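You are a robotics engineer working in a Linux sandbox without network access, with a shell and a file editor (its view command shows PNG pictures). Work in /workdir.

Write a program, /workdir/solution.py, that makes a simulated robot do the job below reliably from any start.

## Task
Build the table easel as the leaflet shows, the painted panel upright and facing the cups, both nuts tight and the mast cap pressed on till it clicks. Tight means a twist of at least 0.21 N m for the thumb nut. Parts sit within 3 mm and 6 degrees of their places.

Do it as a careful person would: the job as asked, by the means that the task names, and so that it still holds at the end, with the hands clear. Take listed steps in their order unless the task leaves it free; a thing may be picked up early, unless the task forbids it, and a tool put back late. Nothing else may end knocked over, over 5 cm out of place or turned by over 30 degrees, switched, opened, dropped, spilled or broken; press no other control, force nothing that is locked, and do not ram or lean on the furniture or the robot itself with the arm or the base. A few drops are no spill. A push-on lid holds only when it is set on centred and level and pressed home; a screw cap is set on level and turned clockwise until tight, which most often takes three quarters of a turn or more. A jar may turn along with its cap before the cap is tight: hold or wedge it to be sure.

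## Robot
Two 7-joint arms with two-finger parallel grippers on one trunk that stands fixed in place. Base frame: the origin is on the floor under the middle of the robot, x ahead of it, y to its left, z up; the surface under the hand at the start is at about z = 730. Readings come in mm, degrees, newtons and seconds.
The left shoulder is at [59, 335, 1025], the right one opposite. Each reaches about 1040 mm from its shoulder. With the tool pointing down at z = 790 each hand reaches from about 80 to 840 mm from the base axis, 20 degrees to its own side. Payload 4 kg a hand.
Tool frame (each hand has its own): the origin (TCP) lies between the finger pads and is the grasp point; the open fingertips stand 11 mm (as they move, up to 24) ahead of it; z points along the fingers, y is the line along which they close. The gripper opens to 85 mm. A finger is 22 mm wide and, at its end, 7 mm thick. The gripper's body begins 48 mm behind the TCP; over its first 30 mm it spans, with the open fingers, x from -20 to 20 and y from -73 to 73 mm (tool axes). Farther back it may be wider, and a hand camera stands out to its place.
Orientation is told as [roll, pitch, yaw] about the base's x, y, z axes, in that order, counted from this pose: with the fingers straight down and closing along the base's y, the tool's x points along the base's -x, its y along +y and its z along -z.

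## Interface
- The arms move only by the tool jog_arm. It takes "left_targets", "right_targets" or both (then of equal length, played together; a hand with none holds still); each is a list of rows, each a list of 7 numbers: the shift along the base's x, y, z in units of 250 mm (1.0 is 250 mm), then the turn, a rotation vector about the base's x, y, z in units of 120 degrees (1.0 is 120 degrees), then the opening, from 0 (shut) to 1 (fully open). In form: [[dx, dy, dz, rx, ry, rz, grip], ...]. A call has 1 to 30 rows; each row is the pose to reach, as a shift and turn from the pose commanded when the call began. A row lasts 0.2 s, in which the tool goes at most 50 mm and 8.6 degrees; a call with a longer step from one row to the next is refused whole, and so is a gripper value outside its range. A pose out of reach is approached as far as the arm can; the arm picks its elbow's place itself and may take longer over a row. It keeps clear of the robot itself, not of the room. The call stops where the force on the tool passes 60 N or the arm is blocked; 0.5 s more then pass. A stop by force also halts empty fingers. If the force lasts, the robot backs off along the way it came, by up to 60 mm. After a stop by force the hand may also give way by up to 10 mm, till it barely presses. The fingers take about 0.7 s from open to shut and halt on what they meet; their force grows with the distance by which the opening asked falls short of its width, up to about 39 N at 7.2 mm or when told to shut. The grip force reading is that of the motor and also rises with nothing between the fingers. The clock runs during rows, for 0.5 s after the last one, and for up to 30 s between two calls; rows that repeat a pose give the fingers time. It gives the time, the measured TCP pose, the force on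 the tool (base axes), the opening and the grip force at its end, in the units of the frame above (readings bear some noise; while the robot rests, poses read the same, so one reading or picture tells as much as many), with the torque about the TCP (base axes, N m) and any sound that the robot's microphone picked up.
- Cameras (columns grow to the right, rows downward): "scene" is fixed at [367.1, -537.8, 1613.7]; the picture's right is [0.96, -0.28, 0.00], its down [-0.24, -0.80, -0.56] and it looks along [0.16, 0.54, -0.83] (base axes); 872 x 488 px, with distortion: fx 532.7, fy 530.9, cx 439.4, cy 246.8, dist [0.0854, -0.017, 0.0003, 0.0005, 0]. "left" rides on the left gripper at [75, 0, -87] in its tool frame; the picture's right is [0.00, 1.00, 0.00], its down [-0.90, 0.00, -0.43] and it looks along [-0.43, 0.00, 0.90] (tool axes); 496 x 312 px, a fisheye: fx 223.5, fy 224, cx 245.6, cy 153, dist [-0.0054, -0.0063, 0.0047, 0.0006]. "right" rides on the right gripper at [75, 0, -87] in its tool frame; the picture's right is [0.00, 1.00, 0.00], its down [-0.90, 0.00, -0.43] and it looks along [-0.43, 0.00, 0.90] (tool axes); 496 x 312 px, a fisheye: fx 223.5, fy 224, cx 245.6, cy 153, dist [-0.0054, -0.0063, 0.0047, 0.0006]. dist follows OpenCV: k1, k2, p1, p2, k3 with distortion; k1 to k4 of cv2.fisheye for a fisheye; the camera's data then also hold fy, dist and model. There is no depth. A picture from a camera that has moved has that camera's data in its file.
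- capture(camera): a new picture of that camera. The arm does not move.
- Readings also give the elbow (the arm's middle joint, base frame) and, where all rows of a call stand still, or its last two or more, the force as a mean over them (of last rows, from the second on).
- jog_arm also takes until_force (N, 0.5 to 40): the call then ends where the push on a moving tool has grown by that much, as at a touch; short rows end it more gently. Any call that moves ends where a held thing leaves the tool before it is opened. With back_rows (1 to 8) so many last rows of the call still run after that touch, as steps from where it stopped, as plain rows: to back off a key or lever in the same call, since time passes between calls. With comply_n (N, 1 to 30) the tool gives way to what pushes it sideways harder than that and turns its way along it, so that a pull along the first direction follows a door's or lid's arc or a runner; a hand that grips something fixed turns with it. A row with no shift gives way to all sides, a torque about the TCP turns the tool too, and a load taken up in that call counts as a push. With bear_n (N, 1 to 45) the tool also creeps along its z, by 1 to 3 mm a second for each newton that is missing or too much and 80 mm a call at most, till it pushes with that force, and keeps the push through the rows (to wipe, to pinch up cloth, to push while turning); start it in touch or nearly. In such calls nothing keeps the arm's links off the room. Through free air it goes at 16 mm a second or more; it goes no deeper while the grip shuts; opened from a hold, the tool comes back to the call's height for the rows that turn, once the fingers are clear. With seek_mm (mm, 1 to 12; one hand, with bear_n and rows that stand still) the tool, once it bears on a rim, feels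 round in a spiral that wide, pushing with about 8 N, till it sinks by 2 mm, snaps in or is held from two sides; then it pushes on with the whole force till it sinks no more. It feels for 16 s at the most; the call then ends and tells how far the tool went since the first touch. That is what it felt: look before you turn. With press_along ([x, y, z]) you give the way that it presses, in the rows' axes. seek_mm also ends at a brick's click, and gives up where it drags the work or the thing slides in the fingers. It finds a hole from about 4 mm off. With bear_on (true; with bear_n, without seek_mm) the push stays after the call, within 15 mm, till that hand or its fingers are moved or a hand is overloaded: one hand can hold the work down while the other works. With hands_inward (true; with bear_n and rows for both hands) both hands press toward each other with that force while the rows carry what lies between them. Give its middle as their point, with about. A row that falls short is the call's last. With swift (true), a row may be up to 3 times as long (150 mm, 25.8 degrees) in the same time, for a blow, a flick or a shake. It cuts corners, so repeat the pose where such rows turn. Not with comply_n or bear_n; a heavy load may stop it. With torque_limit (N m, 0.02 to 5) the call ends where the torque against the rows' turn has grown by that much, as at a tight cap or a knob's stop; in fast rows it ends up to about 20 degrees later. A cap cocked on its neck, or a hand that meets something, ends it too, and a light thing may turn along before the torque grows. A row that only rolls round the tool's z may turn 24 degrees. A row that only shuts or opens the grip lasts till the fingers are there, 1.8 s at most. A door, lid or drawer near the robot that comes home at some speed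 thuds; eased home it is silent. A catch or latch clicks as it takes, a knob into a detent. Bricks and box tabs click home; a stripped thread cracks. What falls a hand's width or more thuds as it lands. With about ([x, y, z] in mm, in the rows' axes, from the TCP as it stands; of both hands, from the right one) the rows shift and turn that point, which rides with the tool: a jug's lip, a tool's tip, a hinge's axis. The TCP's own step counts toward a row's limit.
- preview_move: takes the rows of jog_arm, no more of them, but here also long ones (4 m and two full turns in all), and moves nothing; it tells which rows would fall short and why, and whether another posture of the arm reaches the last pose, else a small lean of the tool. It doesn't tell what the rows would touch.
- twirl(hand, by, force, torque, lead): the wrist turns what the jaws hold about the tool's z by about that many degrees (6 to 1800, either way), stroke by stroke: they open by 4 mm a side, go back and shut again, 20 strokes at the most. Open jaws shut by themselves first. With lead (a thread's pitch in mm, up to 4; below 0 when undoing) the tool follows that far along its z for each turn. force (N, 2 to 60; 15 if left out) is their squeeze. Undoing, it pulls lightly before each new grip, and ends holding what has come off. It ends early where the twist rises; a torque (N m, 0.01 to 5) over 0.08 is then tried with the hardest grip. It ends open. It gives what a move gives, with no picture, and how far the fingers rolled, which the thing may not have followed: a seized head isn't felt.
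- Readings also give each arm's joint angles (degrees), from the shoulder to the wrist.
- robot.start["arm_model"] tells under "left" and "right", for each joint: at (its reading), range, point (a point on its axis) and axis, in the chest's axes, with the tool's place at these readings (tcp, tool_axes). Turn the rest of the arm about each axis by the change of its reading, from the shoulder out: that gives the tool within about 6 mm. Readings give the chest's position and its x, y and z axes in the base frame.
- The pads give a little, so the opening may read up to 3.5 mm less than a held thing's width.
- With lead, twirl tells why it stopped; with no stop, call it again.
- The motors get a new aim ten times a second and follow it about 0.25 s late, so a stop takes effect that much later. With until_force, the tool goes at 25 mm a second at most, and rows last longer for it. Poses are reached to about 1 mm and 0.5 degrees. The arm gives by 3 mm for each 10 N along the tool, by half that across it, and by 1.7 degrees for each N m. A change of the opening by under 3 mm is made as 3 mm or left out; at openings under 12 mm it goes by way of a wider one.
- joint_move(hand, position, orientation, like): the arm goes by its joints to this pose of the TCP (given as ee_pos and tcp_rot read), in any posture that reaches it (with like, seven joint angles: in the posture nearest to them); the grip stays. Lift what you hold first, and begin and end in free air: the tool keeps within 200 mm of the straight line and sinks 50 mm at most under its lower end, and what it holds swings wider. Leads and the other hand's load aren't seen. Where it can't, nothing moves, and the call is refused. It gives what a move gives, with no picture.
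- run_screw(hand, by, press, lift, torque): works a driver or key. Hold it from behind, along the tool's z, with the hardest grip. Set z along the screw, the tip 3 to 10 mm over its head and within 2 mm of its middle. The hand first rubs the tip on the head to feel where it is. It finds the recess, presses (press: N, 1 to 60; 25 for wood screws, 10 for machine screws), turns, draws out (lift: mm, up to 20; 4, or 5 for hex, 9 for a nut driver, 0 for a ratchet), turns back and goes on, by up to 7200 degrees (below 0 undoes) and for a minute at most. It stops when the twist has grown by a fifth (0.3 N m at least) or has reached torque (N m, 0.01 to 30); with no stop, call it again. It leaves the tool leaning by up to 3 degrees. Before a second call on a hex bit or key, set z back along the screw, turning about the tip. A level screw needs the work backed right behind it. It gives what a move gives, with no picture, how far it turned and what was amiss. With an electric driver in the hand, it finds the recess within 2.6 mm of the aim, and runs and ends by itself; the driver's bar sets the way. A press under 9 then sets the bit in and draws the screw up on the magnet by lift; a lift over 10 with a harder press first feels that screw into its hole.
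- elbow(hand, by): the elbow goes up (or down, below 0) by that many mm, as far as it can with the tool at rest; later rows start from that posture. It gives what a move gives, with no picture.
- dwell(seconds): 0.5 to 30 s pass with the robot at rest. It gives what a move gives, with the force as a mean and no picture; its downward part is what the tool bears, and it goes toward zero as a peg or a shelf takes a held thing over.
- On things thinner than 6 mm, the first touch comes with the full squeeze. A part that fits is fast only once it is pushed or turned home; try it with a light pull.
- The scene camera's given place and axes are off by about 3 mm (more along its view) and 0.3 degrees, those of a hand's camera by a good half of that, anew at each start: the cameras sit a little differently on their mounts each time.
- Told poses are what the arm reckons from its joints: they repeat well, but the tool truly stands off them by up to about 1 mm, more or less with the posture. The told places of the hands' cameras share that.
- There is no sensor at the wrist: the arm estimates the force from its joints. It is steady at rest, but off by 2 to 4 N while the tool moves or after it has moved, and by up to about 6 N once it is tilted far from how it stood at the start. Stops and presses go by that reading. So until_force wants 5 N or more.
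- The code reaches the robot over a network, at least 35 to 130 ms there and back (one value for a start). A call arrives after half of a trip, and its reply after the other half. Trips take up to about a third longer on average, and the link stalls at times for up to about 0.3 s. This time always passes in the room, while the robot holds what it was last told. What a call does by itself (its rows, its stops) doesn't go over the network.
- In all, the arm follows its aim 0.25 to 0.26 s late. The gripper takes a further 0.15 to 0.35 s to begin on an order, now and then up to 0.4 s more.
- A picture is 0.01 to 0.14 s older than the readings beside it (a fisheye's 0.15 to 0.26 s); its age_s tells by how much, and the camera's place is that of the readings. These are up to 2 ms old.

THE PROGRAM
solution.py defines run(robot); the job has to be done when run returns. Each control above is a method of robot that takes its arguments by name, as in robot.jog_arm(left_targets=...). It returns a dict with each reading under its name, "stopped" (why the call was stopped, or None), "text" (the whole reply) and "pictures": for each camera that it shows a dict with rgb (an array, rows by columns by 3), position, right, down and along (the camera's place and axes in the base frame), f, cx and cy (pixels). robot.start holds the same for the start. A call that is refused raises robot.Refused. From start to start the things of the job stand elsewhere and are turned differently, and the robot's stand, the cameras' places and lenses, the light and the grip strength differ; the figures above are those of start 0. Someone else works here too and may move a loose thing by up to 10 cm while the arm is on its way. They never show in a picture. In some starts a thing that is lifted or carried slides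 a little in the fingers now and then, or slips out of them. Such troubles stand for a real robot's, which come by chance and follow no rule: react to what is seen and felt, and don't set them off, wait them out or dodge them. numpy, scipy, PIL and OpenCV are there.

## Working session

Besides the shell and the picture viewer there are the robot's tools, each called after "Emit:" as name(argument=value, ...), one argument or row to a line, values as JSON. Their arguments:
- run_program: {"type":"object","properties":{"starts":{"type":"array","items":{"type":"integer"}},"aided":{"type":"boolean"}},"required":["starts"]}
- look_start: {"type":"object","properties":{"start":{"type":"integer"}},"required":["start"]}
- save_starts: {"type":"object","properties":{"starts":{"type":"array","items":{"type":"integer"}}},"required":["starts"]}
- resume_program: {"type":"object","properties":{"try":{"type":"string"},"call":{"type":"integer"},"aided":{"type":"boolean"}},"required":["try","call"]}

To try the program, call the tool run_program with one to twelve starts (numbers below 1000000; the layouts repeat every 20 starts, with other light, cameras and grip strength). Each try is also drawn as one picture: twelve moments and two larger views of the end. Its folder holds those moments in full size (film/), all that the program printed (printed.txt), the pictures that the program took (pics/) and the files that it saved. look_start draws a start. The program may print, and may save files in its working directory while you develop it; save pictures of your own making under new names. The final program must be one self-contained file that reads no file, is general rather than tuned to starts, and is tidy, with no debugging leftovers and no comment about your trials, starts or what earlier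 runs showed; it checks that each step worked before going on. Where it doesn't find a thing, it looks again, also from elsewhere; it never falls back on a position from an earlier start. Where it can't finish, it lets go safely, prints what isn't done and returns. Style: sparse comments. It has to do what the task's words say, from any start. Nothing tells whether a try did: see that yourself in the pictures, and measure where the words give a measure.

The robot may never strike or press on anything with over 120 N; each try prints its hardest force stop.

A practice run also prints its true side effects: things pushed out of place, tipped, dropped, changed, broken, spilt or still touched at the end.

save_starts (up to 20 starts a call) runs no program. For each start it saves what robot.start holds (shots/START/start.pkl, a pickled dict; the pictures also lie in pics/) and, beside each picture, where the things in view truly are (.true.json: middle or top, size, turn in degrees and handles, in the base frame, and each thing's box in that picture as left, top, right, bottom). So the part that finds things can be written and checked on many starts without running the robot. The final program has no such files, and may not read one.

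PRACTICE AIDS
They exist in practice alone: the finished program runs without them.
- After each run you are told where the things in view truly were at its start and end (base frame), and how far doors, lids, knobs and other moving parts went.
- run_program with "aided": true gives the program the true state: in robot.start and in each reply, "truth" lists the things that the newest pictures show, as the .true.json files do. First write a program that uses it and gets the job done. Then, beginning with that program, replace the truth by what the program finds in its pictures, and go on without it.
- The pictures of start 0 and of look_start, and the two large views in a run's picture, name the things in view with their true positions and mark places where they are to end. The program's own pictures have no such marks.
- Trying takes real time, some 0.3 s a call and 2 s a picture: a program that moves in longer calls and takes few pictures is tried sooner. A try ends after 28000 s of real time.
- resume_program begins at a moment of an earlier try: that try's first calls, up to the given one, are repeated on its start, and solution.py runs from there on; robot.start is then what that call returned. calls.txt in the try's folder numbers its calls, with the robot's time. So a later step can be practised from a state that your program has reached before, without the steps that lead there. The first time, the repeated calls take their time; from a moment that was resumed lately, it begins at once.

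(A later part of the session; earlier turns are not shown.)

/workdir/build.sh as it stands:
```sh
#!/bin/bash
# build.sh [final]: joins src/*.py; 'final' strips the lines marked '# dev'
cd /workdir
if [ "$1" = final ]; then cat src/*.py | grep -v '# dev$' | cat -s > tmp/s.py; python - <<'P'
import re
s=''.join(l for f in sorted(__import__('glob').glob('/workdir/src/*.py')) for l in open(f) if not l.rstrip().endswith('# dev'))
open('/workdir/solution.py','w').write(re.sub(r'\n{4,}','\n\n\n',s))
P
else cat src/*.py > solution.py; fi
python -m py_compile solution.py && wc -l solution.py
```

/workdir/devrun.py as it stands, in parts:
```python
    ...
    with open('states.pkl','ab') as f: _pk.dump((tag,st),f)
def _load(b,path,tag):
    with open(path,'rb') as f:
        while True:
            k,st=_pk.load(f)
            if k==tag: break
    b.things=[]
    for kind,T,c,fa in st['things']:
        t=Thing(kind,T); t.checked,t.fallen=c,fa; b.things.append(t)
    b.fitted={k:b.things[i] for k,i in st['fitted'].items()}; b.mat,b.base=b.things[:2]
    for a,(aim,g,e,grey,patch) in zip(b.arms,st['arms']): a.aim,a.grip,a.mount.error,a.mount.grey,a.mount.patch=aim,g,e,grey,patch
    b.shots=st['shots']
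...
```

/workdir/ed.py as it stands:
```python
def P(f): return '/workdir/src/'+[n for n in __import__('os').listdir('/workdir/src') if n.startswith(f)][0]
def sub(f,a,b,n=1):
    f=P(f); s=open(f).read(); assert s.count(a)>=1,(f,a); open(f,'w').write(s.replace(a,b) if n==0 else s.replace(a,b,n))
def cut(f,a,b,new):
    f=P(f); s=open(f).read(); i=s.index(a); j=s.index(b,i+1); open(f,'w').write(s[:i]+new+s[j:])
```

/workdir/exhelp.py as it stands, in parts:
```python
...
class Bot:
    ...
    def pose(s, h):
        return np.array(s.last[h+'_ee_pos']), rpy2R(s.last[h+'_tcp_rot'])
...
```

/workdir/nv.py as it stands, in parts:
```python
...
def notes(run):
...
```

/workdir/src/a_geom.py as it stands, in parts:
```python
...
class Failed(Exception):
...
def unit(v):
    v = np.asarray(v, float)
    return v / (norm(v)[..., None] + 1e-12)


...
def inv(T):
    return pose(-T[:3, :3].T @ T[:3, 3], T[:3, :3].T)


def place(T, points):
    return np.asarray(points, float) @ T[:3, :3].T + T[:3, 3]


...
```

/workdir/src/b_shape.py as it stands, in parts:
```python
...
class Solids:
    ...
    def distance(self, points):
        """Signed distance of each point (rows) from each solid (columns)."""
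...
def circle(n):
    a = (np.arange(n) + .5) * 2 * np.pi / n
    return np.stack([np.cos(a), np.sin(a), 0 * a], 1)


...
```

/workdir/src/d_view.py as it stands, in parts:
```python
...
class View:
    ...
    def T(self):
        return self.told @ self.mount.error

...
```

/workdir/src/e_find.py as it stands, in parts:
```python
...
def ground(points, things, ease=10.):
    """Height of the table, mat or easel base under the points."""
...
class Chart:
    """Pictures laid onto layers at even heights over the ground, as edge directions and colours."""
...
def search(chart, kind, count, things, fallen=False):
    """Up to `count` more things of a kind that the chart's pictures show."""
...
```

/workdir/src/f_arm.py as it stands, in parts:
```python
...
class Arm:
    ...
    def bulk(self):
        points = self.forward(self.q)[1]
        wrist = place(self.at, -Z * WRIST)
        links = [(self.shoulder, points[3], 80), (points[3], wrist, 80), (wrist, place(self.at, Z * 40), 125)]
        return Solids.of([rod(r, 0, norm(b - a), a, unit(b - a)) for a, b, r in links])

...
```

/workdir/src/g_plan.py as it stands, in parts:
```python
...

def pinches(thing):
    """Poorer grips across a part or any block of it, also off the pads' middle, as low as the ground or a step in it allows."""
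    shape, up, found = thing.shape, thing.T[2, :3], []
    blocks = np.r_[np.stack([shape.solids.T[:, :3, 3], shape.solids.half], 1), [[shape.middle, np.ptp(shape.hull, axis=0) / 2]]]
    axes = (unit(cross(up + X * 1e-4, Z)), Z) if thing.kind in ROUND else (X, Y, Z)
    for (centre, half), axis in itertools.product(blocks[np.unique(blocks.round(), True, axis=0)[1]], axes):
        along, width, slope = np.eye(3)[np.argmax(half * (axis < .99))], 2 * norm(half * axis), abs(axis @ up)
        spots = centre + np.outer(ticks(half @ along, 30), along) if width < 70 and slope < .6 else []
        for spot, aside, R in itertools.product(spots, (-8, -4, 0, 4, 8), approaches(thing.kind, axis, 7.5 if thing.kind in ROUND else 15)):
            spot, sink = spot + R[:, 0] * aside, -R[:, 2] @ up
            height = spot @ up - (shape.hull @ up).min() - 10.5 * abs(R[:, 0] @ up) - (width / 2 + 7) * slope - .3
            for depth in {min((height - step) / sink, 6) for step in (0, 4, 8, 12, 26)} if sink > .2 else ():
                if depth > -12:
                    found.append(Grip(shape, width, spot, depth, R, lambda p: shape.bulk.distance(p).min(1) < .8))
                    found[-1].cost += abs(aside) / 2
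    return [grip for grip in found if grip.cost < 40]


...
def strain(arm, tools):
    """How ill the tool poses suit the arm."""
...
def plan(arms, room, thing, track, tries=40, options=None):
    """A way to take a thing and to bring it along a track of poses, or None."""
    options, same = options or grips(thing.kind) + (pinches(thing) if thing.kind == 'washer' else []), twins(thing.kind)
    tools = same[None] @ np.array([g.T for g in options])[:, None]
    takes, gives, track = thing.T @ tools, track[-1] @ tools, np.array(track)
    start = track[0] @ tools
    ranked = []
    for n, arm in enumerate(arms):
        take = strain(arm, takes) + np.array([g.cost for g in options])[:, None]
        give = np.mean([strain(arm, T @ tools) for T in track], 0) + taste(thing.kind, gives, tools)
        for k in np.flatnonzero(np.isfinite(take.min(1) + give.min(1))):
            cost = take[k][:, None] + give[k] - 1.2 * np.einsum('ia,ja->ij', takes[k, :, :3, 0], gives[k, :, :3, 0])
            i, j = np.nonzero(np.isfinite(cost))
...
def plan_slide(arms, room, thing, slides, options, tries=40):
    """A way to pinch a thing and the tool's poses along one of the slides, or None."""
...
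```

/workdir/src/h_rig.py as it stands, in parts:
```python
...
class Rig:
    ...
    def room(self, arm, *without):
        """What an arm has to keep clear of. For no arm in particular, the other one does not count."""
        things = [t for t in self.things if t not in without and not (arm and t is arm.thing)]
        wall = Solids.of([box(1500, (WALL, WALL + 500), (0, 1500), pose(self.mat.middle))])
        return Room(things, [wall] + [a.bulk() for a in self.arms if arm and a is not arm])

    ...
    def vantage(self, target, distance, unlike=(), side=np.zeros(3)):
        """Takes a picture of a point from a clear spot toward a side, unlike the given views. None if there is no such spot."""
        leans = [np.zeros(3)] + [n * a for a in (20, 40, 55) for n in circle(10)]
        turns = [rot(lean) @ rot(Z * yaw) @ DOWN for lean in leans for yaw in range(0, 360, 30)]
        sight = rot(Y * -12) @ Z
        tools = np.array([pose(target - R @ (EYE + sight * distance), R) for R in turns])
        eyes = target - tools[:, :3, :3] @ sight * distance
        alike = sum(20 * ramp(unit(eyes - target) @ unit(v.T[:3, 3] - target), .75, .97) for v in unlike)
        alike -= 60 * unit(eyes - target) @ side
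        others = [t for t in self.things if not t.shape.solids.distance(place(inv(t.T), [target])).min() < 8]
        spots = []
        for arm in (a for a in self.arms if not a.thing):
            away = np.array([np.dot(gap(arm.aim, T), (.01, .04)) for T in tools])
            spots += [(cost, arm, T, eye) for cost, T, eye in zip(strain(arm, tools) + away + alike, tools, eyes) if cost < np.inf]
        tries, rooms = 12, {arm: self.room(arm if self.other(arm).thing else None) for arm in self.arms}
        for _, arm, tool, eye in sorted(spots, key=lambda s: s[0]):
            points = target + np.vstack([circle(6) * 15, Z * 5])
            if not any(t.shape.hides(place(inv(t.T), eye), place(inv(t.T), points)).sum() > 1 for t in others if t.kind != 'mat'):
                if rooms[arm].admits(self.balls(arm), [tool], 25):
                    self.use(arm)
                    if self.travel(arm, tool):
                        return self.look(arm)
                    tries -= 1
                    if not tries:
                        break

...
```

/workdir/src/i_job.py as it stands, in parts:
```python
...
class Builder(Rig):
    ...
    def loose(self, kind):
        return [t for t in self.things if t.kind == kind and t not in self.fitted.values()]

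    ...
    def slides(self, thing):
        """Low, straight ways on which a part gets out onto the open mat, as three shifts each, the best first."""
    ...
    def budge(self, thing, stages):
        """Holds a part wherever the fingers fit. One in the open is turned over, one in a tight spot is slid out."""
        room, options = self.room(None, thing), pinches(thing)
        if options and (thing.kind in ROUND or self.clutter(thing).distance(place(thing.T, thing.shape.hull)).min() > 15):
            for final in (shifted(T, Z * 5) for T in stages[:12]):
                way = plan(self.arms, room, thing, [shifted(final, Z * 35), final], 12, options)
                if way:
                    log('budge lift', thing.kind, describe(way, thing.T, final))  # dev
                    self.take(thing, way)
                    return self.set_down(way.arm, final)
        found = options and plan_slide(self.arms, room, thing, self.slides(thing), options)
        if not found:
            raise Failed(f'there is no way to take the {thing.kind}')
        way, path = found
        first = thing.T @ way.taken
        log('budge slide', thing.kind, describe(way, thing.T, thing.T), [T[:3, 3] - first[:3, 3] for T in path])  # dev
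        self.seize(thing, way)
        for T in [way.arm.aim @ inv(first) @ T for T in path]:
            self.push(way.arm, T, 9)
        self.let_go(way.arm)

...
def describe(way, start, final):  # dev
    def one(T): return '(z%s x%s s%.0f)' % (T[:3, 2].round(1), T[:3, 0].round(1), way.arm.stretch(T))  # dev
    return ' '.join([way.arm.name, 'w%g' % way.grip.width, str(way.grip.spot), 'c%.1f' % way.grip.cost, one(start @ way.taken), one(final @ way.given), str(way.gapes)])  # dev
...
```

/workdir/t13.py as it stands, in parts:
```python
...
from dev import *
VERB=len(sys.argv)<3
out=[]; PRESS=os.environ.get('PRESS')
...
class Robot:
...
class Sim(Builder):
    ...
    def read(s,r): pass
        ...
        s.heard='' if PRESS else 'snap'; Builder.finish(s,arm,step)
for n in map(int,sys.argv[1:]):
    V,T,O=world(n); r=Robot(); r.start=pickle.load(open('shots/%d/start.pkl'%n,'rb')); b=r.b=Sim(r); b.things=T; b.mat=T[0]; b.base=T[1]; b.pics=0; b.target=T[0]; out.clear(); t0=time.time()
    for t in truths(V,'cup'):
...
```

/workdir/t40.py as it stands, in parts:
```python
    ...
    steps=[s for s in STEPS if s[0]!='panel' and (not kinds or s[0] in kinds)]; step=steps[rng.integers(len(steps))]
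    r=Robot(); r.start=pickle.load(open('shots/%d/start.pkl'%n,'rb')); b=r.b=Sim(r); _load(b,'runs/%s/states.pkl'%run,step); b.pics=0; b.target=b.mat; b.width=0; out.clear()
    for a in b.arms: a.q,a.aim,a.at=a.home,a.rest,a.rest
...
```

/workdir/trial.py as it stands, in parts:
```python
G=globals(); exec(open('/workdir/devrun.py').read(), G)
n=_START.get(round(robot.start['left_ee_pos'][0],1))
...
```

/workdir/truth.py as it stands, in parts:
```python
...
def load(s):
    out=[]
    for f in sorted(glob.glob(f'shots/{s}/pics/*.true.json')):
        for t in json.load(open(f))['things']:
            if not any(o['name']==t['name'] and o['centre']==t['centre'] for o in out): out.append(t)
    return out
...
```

```bash
cd /workdir && cat > t47.py <<'E'
# tight-spot washer of 025_start49
import dev
from dev import *
src=open('t13.py').read(); exec(src[src.index('VERB='):src.index('for n in map(int')].replace("VERB=len(sys.argv)<3","VERB=1"))
s2=open('devrun.py').read(); import pickle as _pk; exec(s2[s2.index('def _load'):s2.index('_fit0=')])
run='025_start49'; step=('washer',-1); n=9
r=Robot(); r.start=pickle.load(open('shots/%d/start.pkl'%n,'rb')); b=r.b=Sim(r); _load(b,'runs/%s/states.pkl'%run,step); b.pics=0; b.target=b.mat; b.width=0
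for a in b.arms: a.q,a.aim,a.at=a.home,a.rest,a.rest
t=b.loose('washer')[0]
print(b.base.T[:3,3])
for x,y in [(603.5,23),(630,23),(660,23),(603.5,20),(660,15),(560,23)]:
    t.T=pose((x,y,742)); room=b.room(None,t); print(place(inv(b.base.T),t.middle).round(1),end=' ')
    sl=b.slides(t); print(len(sl),end=' ')
    for slack in map(float,sys.argv[1:]):
        t0=time.time(); o=pinches(t,slack); f=o and plan_slide(b.arms,room,t,sl,o)
        print('|',slack,len(o),f and (describe(f[0],t.T,t.T)[:70],(f[1][-1][:3,3]-f[1][0][:3,3]).round()),'%.0fs'%(time.time()-t0),end=' ')
        if f: break
    print()
E
python - <<'E'
from ed import *
sub('g',"def pinches(thing):","def pinches(thing, slack=.8):")
sub('g',"shape.bulk.distance(p).min(1) < .8))","shape.bulk.distance(p).min(1) < slack))")
E
python t47.py .8 2 3.5
```

```text
[660.24 154.43 768.  ]
[ -56.7 -131.5  -24. ] 11 | 0.8 27 ('right w22 [0. 0. 2.] c18.4 (z[ 0.   0.1 -1. ] x[-0.  -1.  -0.1] s631) ', array([ -0., -60.,  -3.])) 0s 
[ -30.2 -131.4  -24. ] 8 | 0.8 27 None 0s | 2.0 50 ('right w22 [0. 0. 2.] c14.1 (z[ 0.   0.3 -1. ] x[-0.  -1.  -0.3] s634) ', array([-150.,    0.,  -30.])) 0s 
[  -0.2 -131.4  -24. ] 8 | 0.8 27 None 0s | 2.0 50 ('right w22 [ 3.86 -0.    0.96] c24.7 (z[ 0.1  0.3 -1. ] x[-0.3 -0.9 -0.', array([-50., -87.,  -3.])) 0s 
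[ -56.7 -134.5  -24. ] 10 | 0.8 27 ('right w22 [0. 0. 2.] c18.4 (z[ 0.   0.1 -1. ] x[-0.  -1.  -0.1] s629) ', array([-100.,    0.,   -3.])) 0s 
[  -0.2 -139.4  -24. ] 10 | 0.8 27 ('right w22 [-3.86  0.    3.04] c22.3 (z[ 0.1  0.3 -1. ] x[-0.3 -0.9 -0.', array([-50., -87.,  -3.])) 0s 
[-100.2 -131.5  -24. ] 14 | 0.8 27 ('left w22 [-4.  0.  2.] c17.0 (z[-0. -0. -1.] x[ 0.  1. -0.] s594) (z[-', array([-60.,   0.,  -3.])) 0s 
```

```bash
cd /workdir && ls -la runs/025_start49 | head -20; tail -12 runs/025_start49/log.txt | cut -c1-220; cat nv.py | head -30
```

```text
total 13708
drwxr-xr-x   2 agent agent     4096 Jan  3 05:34 .
drwxr-xr-x 122 agent agent     4096 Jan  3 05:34 ..
-rw-r--r--   1 agent agent     4297 Jan  1  1970 calls.txt
-rw-r--r--   1 agent agent  1581758 Jan  1  1970 film.png
-rw-r--r--   1 agent agent    12789 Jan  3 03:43 log.txt
-rw-r--r--   1 agent agent 11763925 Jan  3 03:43 notes.pkl
-rw-r--r--   1 agent agent      107 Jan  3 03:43 printed.txt
-rw-r--r--   1 agent agent   134537 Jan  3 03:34 solution.py
-rw-r--r--   1 agent agent   511071 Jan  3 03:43 states.pkl
       ~~~~~~^^^^^^^^^^^^^^^^^^^^^^
  File "solution.py", line 2255, in attempt
    self.restage(thing, track)
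    ~~~~~~~~~~~~^^^^^^^^^^^^^^
  File "solution.py", line 1984, in restage
    self.budge(thing, stages)
    ~~~~~~~~~~^^^^^^^^^^^^^^^
  File "solution.py", line 2014, in budge
    raise Failed(f'there is no way to take the {thing.kind}')
<run_path>.Failed: there is no way to take the washer

END 304.9 ['there is no way to take the washer; still to fit: washer, nut, mast, peg, panel, clamp, cap, cup']
# helpers to replay the notes of a run
from dev import *
class N: pass
def notes(run):
    out=[]; M={}
    with open('/workdir/runs/%s/notes.pkl'%run,'rb') as f:
        while True:
            try: d=pickle.load(f)
            except EOFError: break
            focal,centre,bend,told,err,grey=d['cam']; m=Mount(); m.grey=grey
            pic=dict(rgb=cv2.imdecode(d['png'],1),f=focal[0],fy=focal[1],cx=centre[0],cy=centre[1],dist=bend,position=told[:3,3],right=told[:3,0],down=told[:3,1],along=told[:3,2])
            v=View(pic,d['tool'],d['width'],m); m.error=err; m.grey=v.grey=grey; v.truth=d['truth']; v.number=d['n']; v.tag=d['tag']; v.before=d.get('before')
            v.things=[Thing(k,T) for k,T,_ in d['things']]; v.focus=[t for t,x in zip(v.things,d['things']) if x[2]]
            out.append(v)
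    return out
def pick(V,n): return [v for v in V if v.number==n][-1]
def show(run,nums,size=560,pad=25,extra=()):
    V=notes(run); ims=[]
    for n in nums:
        v=pick(V,n); im=draw(v,v.focus+[t for t in v.things if t.kind in extra],crop=v.focus[:1],others=v.things,pad=pad,size=size).copy()
        cv2.putText(im,'%d %s'%(n,v.tag),(3,15),0,.5,(255,255,255),1); ims.append(im)
    sheet(ims)
if __name__=='__main__':
    show(sys.argv[1],list(map(int,sys.argv[2].split(','))),*map(int,sys.argv[3:]))
```

```bash
cd /workdir && cat > t47.py <<'E'
# tight-spot washer of 025_start49, as the program saw it
import dev
from dev import *
from nv import notes
src=open('t13.py').read(); exec(src[src.index('VERB='):src.index('for n in map(int')].replace("VERB=len(sys.argv)<3","VERB=1"))
s2=open('devrun.py').read(); import pickle as _pk; exec(s2[s2.index('def _load'):s2.index('_fit0=')])
run='025_start49'; step=('washer',-1); n=9
r=Robot(); r.start=pickle.load(open('shots/%d/start.pkl'%n,'rb')); b=r.b=Sim(r); _load(b,'runs/%s/states.pkl'%run,step); b.pics=0; b.width=0
b.things=notes(run)[-1].things; b.mat,b.base=b.things[:2]; b.target=b.mat
for a in b.arms: a.q,a.aim,a.at=a.home,a.rest,a.rest
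t=b.things[-1]; print(t.kind,t.T,b.base.T)
room=b.room(None,t); print(place(inv(b.base.T),t.middle).round(1),end=' ')
sl=b.slides(t); print(len(sl),end=' ')
for slack in map(float,sys.argv[1:]):
    t0=time.time(); o=pinches(t,slack); f=o and plan_slide(b.arms,room,t,sl,o)
    print('|',slack,len(o),f and (describe(f[0],t.T,t.T)[:90],(f[1][-1][:3,3]-f[1][0][:3,3]).round()),'%.0fs'%(time.time()-t0))
E
python t47.py .8 2 3
```

```text
bar [[  1.     0.     0.   465.11]
 [ -0.     1.    -0.   -85.19]
 [ -0.     0.     1.   742.  ]
 [  0.     0.     0.     1.  ]] [[  1.     0.    -0.   660.24]
 [ -0.     1.     0.   154.43]
 [  0.    -0.     1.   768.  ]
 [  0.     0.     0.     1.  ]]
[-195.  -239.7  -21.9] 11 | 0.8 226 ('right w36 [0. 0. 4.] c12.9 (z[-0.  0. -1.] x[-0. -1. -0.] s480) (z[-0.  0. -1.] x[-0. -1. ', array([  0., 100., -14.])) 0s
| 2.0 280 ('right w36 [0. 0. 4.] c10.2 (z[-0.  0. -1.] x[-0. -1. -0.] s480) (z[-0.  0. -1.] x[-0. -1. ', array([  0., 100., -14.])) 0s
| 3.0 294 ('right w36 [0. 0. 4.] c9.2 (z[-0.  0. -1.] x[-0. -1. -0.] s480) (z[-0.  0. -1.] x[-0. -1. -', array([  0., 100., -14.])) 0s
```

```bash
cd /workdir && sed -i "s/^t=b.things\[-1\];/t=[x for x in b.things if x.kind=='washer' and x.middle[2]<750][0];/" t47.py && python t47.py .8 2 3; grep -n "recover\|inspect" runs/025_start49/log.txt | tail -4 | cut -c1-200
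```

```text
23:50 inspect #[12, 13] cup m0.68 e[0.4 0.9 1.2] t68/70
34:77 inspect #[17] cup m0.66 e[ 0.4 -1.2 -0.2] t90/90
123:298 recover #[55, 56, 57] washer m0.41 e[-0.6  0.6 -0.9] t2/0
124:298 inspect #[] washer m0.00Traceback (most recent call last):
  File "/workdir/t47.py", line 11, in <module>
    t=[x for x in b.things if x.kind=='washer' and x.middle[2]<750][0]; print(t.kind,t.T,b.base.T)
      ~~~~~~~~~~~~~~~~~~~~~~~~~~~~~~~~~~~~~~~~~~~~~~~~~~~~~~~~~~~~~^^^
IndexError: list index out of range
```

```bash
cd /workdir && grep -n "^def \|^class " src/e_find.py && sed -n '/^def ground/,/^class/p' src/e_find.py | head -40; sed -n '/^def levelled/,/^def landmark/p' src/e_find.py
```

```text
9:def ground(points, things, ease=10.):
21:def spread(rows, n):
25:class Chart:
117:def best_views(thing, views, others, count):
126:def support(thing, views, others):
138:def tint(thing, views, others):
153:def merit(thing, views, others):
159:def update(thing, views, others, near, far, prior=None, riders=(), jumps=(), credible=lambda T: True):
186:def resemblance(kind, old, was, view, T):
196:def overlap(thing, others):
206:def variants(thing, fallen):
219:def trust_in(thing):
225:def levelled(thing, things, fallen=False):
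242:def polish(thing, views, things, fallen=False):
264:def landmark(chart, kind, things, headings=None):
274:def search(chart, kind, count, things, fallen=False):
def ground(points, things, ease=10.):
    """Height of the table, mat or easel base under the points."""
    height = np.full(points.shape[:-1], TABLE if things else MAT)
    for thing in things:
        if thing.kind in ('mat', 'base'):
            local = place(inv(thing.T), points)[..., :2] - thing.shape.middle[:2]
            inside = np.min(thing.shape.solids.half[0, :2] - np.abs(local), -1)
            share = ramp(inside, -ease, ease) if thing.kind == 'mat' else ramp(inside, 0, .1)
            height = np.maximum(height, TABLE + (thing.T[2, 3] - TABLE) * share)
    return height


def spread(rows, n):
    return rows[np.unique(np.linspace(0, len(rows) - 1, n).astype(int))] if len(rows) else rows


class Chart:
def levelled(thing, things, fallen=False):
    """The thing lying flat on the ground, if it all but does."""
    R, hull = thing.T[:3, :3], place(thing.T, thing.shape.hull)
    floor = ground(hull, [t for t in things if t is not thing], .1)
    k = np.abs(R[2]).argmax()
    up = R[:, k] * np.sign(R[2, k])
    if thing.kind in ROUND and k != 2:
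        # Without its cradle a peg rests on its tip.
        up = unit(unit(Z - R[:, 2] * R[2, 2]) - R[:, 2] * .14 * (thing.kind == 'peg' and (fallen or thing.fallen)))
    if angle(up, Z) > 18 or thing.kind == 'panel' or np.ptp(floor) > 1 and thing.kind != 'ledge':
        return None
    flat = Thing(thing.kind, turned(thing.T, rotvec(swing(up, Z)), thing.middle))
    sunk = floor.max() - place(flat.T, thing.shape.hull)[:, 2].min()
    flat.T = shifted(flat.T, Z * (sunk + 8 * (thing.kind == 'washer' and sunk < -4)))
    return flat if -3 < flat.middle[2] - thing.middle[2] < (3 if thing.kind == 'washer' else 6) else None


def polish(thing, views, things, fallen=False):
    """Tries other ways in which a thing may lie, and keeps the one that explains the most."""
    others = [t for t in things if t is not thing]
    views = best_views(thing, views, others, 5)

    def worth(fit):
        shown, due = support(fit, views, others)
        return (shown - .4 * due) * (1 - 3 * overlap(fit, others))

    fits = variants(thing, fallen)
    for fit in fits:
        refine(fit, views, others, (4, 3, 2), doubt(3., 12.))
    fits = [Thing(thing.kind, thing.T)] + sorted(fits, key=worth)[-4:]
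    for fit in fits:
        refine(fit, views, others, (3, 2.5, 2, 1.5, 1.5), trust_in(fit))
    best = max(fits, key=worth)
    flat = levelled(best, others, fallen)
    if flat:
        refine(flat, views, others, (3, 2, 1.5), FLAT)
    thing.T = flat.T if flat and (worth(flat) > .8 * worth(best) or gap(flat.T, best.T)[1] < 3) else best.T


def landmark(chart, kind, things, headings=None):
```

```bash
cd /workdir && python - <<'E'
from ed import *
sub('e',"floor = ground(hull, [t for t in things if t is not thing], .1)","floor = ground(hull + 1.5 * unit((thing.middle - hull) * [1, 1, 0]), [t for t in things if t is not thing], .1)")
sub('h',"""        spots = []
        for arm in (a for a in self.arms if not a.thing):""","""        points, spots = target + np.vstack([circle(6) * 15, Z * 5]), []
        for thing in (t for t in others if t.kind != 'mat'):
            points = points[thing.shape.solids.distance(place(inv(thing.T), points)).min(1) > 2]
        for arm in (a for a in self.arms if not a.thing):""")
sub('h',"""            points = target + np.vstack([circle(6) * 15, Z * 5])
            if not any(t.shape.hides""","""            if not any(t.shape.hides""")
sub('i',"""        found = options and plan_slide(self.arms, room, thing, self.slides(thing), options)
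        if not found:
            raise Failed(f'there is no way to take the {thing.kind}')
""","""        slides = self.slides(thing)
        found = plan_slide(self.arms, room, thing, slides, options) or plan_slide(self.arms, room, thing, slides, pinches(thing, 2.5))
        if not found:
            raise Failed(f'there is no way to take the {thing.kind}')
""")
sub('g',"""    tools = same[None] @ np.array([g.T for g in options])[:, None]
    costs = np.array([strain(arm, thing.T @ tools) for arm in arms])""","""    tools = same[None] @ np.reshape([g.T for g in options], (-1, 1, 4, 4))
    costs = np.array([strain(arm, thing.T @ tools) for arm in arms])""")
E
grep -n "def unit" -A4 src/a_geom.py
cat > t47.py <<'E'
# tight-spot washer of 025_start49, as the program saw it
import dev
from dev import *
from nv import notes
src=open('t13.py').read(); exec(src[src.index('VERB='):src.index('for n in map(int')].replace("VERB=len(sys.argv)<3","VERB=1"))
s2=open('devrun.py').read(); import pickle as _pk; exec(s2[s2.index('def _load'):s2.index('_fit0=')])
run='025_start49'; step=('washer',-1); n=9
r=Robot(); r.start=pickle.load(open('shots/%d/start.pkl'%n,'rb')); b=r.b=Sim(r); _load(b,'runs/%s/states.pkl'%run,step); b.pics=0; b.width=0
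V=notes(run)[-3:]; b.things=V[-1].things; b.mat,b.base=b.things[:2]; b.target=b.mat
for a in b.arms: a.q,a.aim,a.at=a.home,a.rest,a.rest
t=search(Chart(V,(400,800),(-200,200),b.things),'washer',1,b.things,True)[0]; b.things.append(t); print(t.kind,t.T)
room=b.room(None,t); print(place(inv(b.base.T),t.middle).round(1),end=' ')
sl=b.slides(t); print(len(sl),end=' ')
print(plan_slide(b.arms,room,t,sl,[]))
for slack in map(float,sys.argv[1:]):
    t0=time.time(); o=pinches(t,slack); f=o and plan_slide(b.arms,room,t,sl,o)
    print('|',slack,len(o),f and (describe(f[0],t.T,t.T)[:90],(f[1][-1][:3,3]-f[1][0][:3,3]).round()),'%.0fs'%(time.time()-t0))
b.vantage(t.middle,141); print(b.pics,b.eye)
E
python t47.py .8 2.5
```

```text
30:def unit(v):
31-    v = np.asarray(v, float)
32-    return v / (norm(v)[..., None] + 1e-12)
33-
34-
washer (0.55, 0.51, 603, 23, 743, 0, True)
washer [[  1.     0.     0.   603.4 ]
 [ -0.     1.     0.    23.52]
 [ -0.    -0.     1.   741.82]
 [  0.     0.     0.     1.  ]]
[ -56.8 -130.9  -24.2] 11 None
| 0.8 27 ('right w22 [ 3.97 -0.03  1.48] c20.0 (z[ 0.   0.1 -1. ] x[-0.  -1.  -0.1] s629) (z[ 0.   0.', array([ -0., -60.,  -3.])) 0s
| 2.5 54 ('right w22 [0. 0. 2.] c11.8 (z[ 0.   0.3 -1. ] x[-0.  -1.  -0.3] s610) (z[ 0.   0.3 -1. ] x', array([ -0., -60.,  -3.])) 0s
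1 [511.76 -39.24 830.74]
```

```bash
cd /workdir && ./build.sh && python t13.py 15 8 && df -h /workdir | tail -1 && du -sh runs
```

```text
2645 solution.py
15 [0. 0.] t826 p112 u5 cpu15 x611 F0.47 Sr[0.8-0.21-0.56] Sl[0.80.22-0.56] F0.95 N1
8 [-50. -50.] t827 p116 u6 cpu16 R:cup x561 F0.47 Sr[0.8-0.21-0.56] Sl[0.80.22-0.56] F0.95 N1
/dev/vda        252G  3.3G   78G   5% /
1.8G	runs
```

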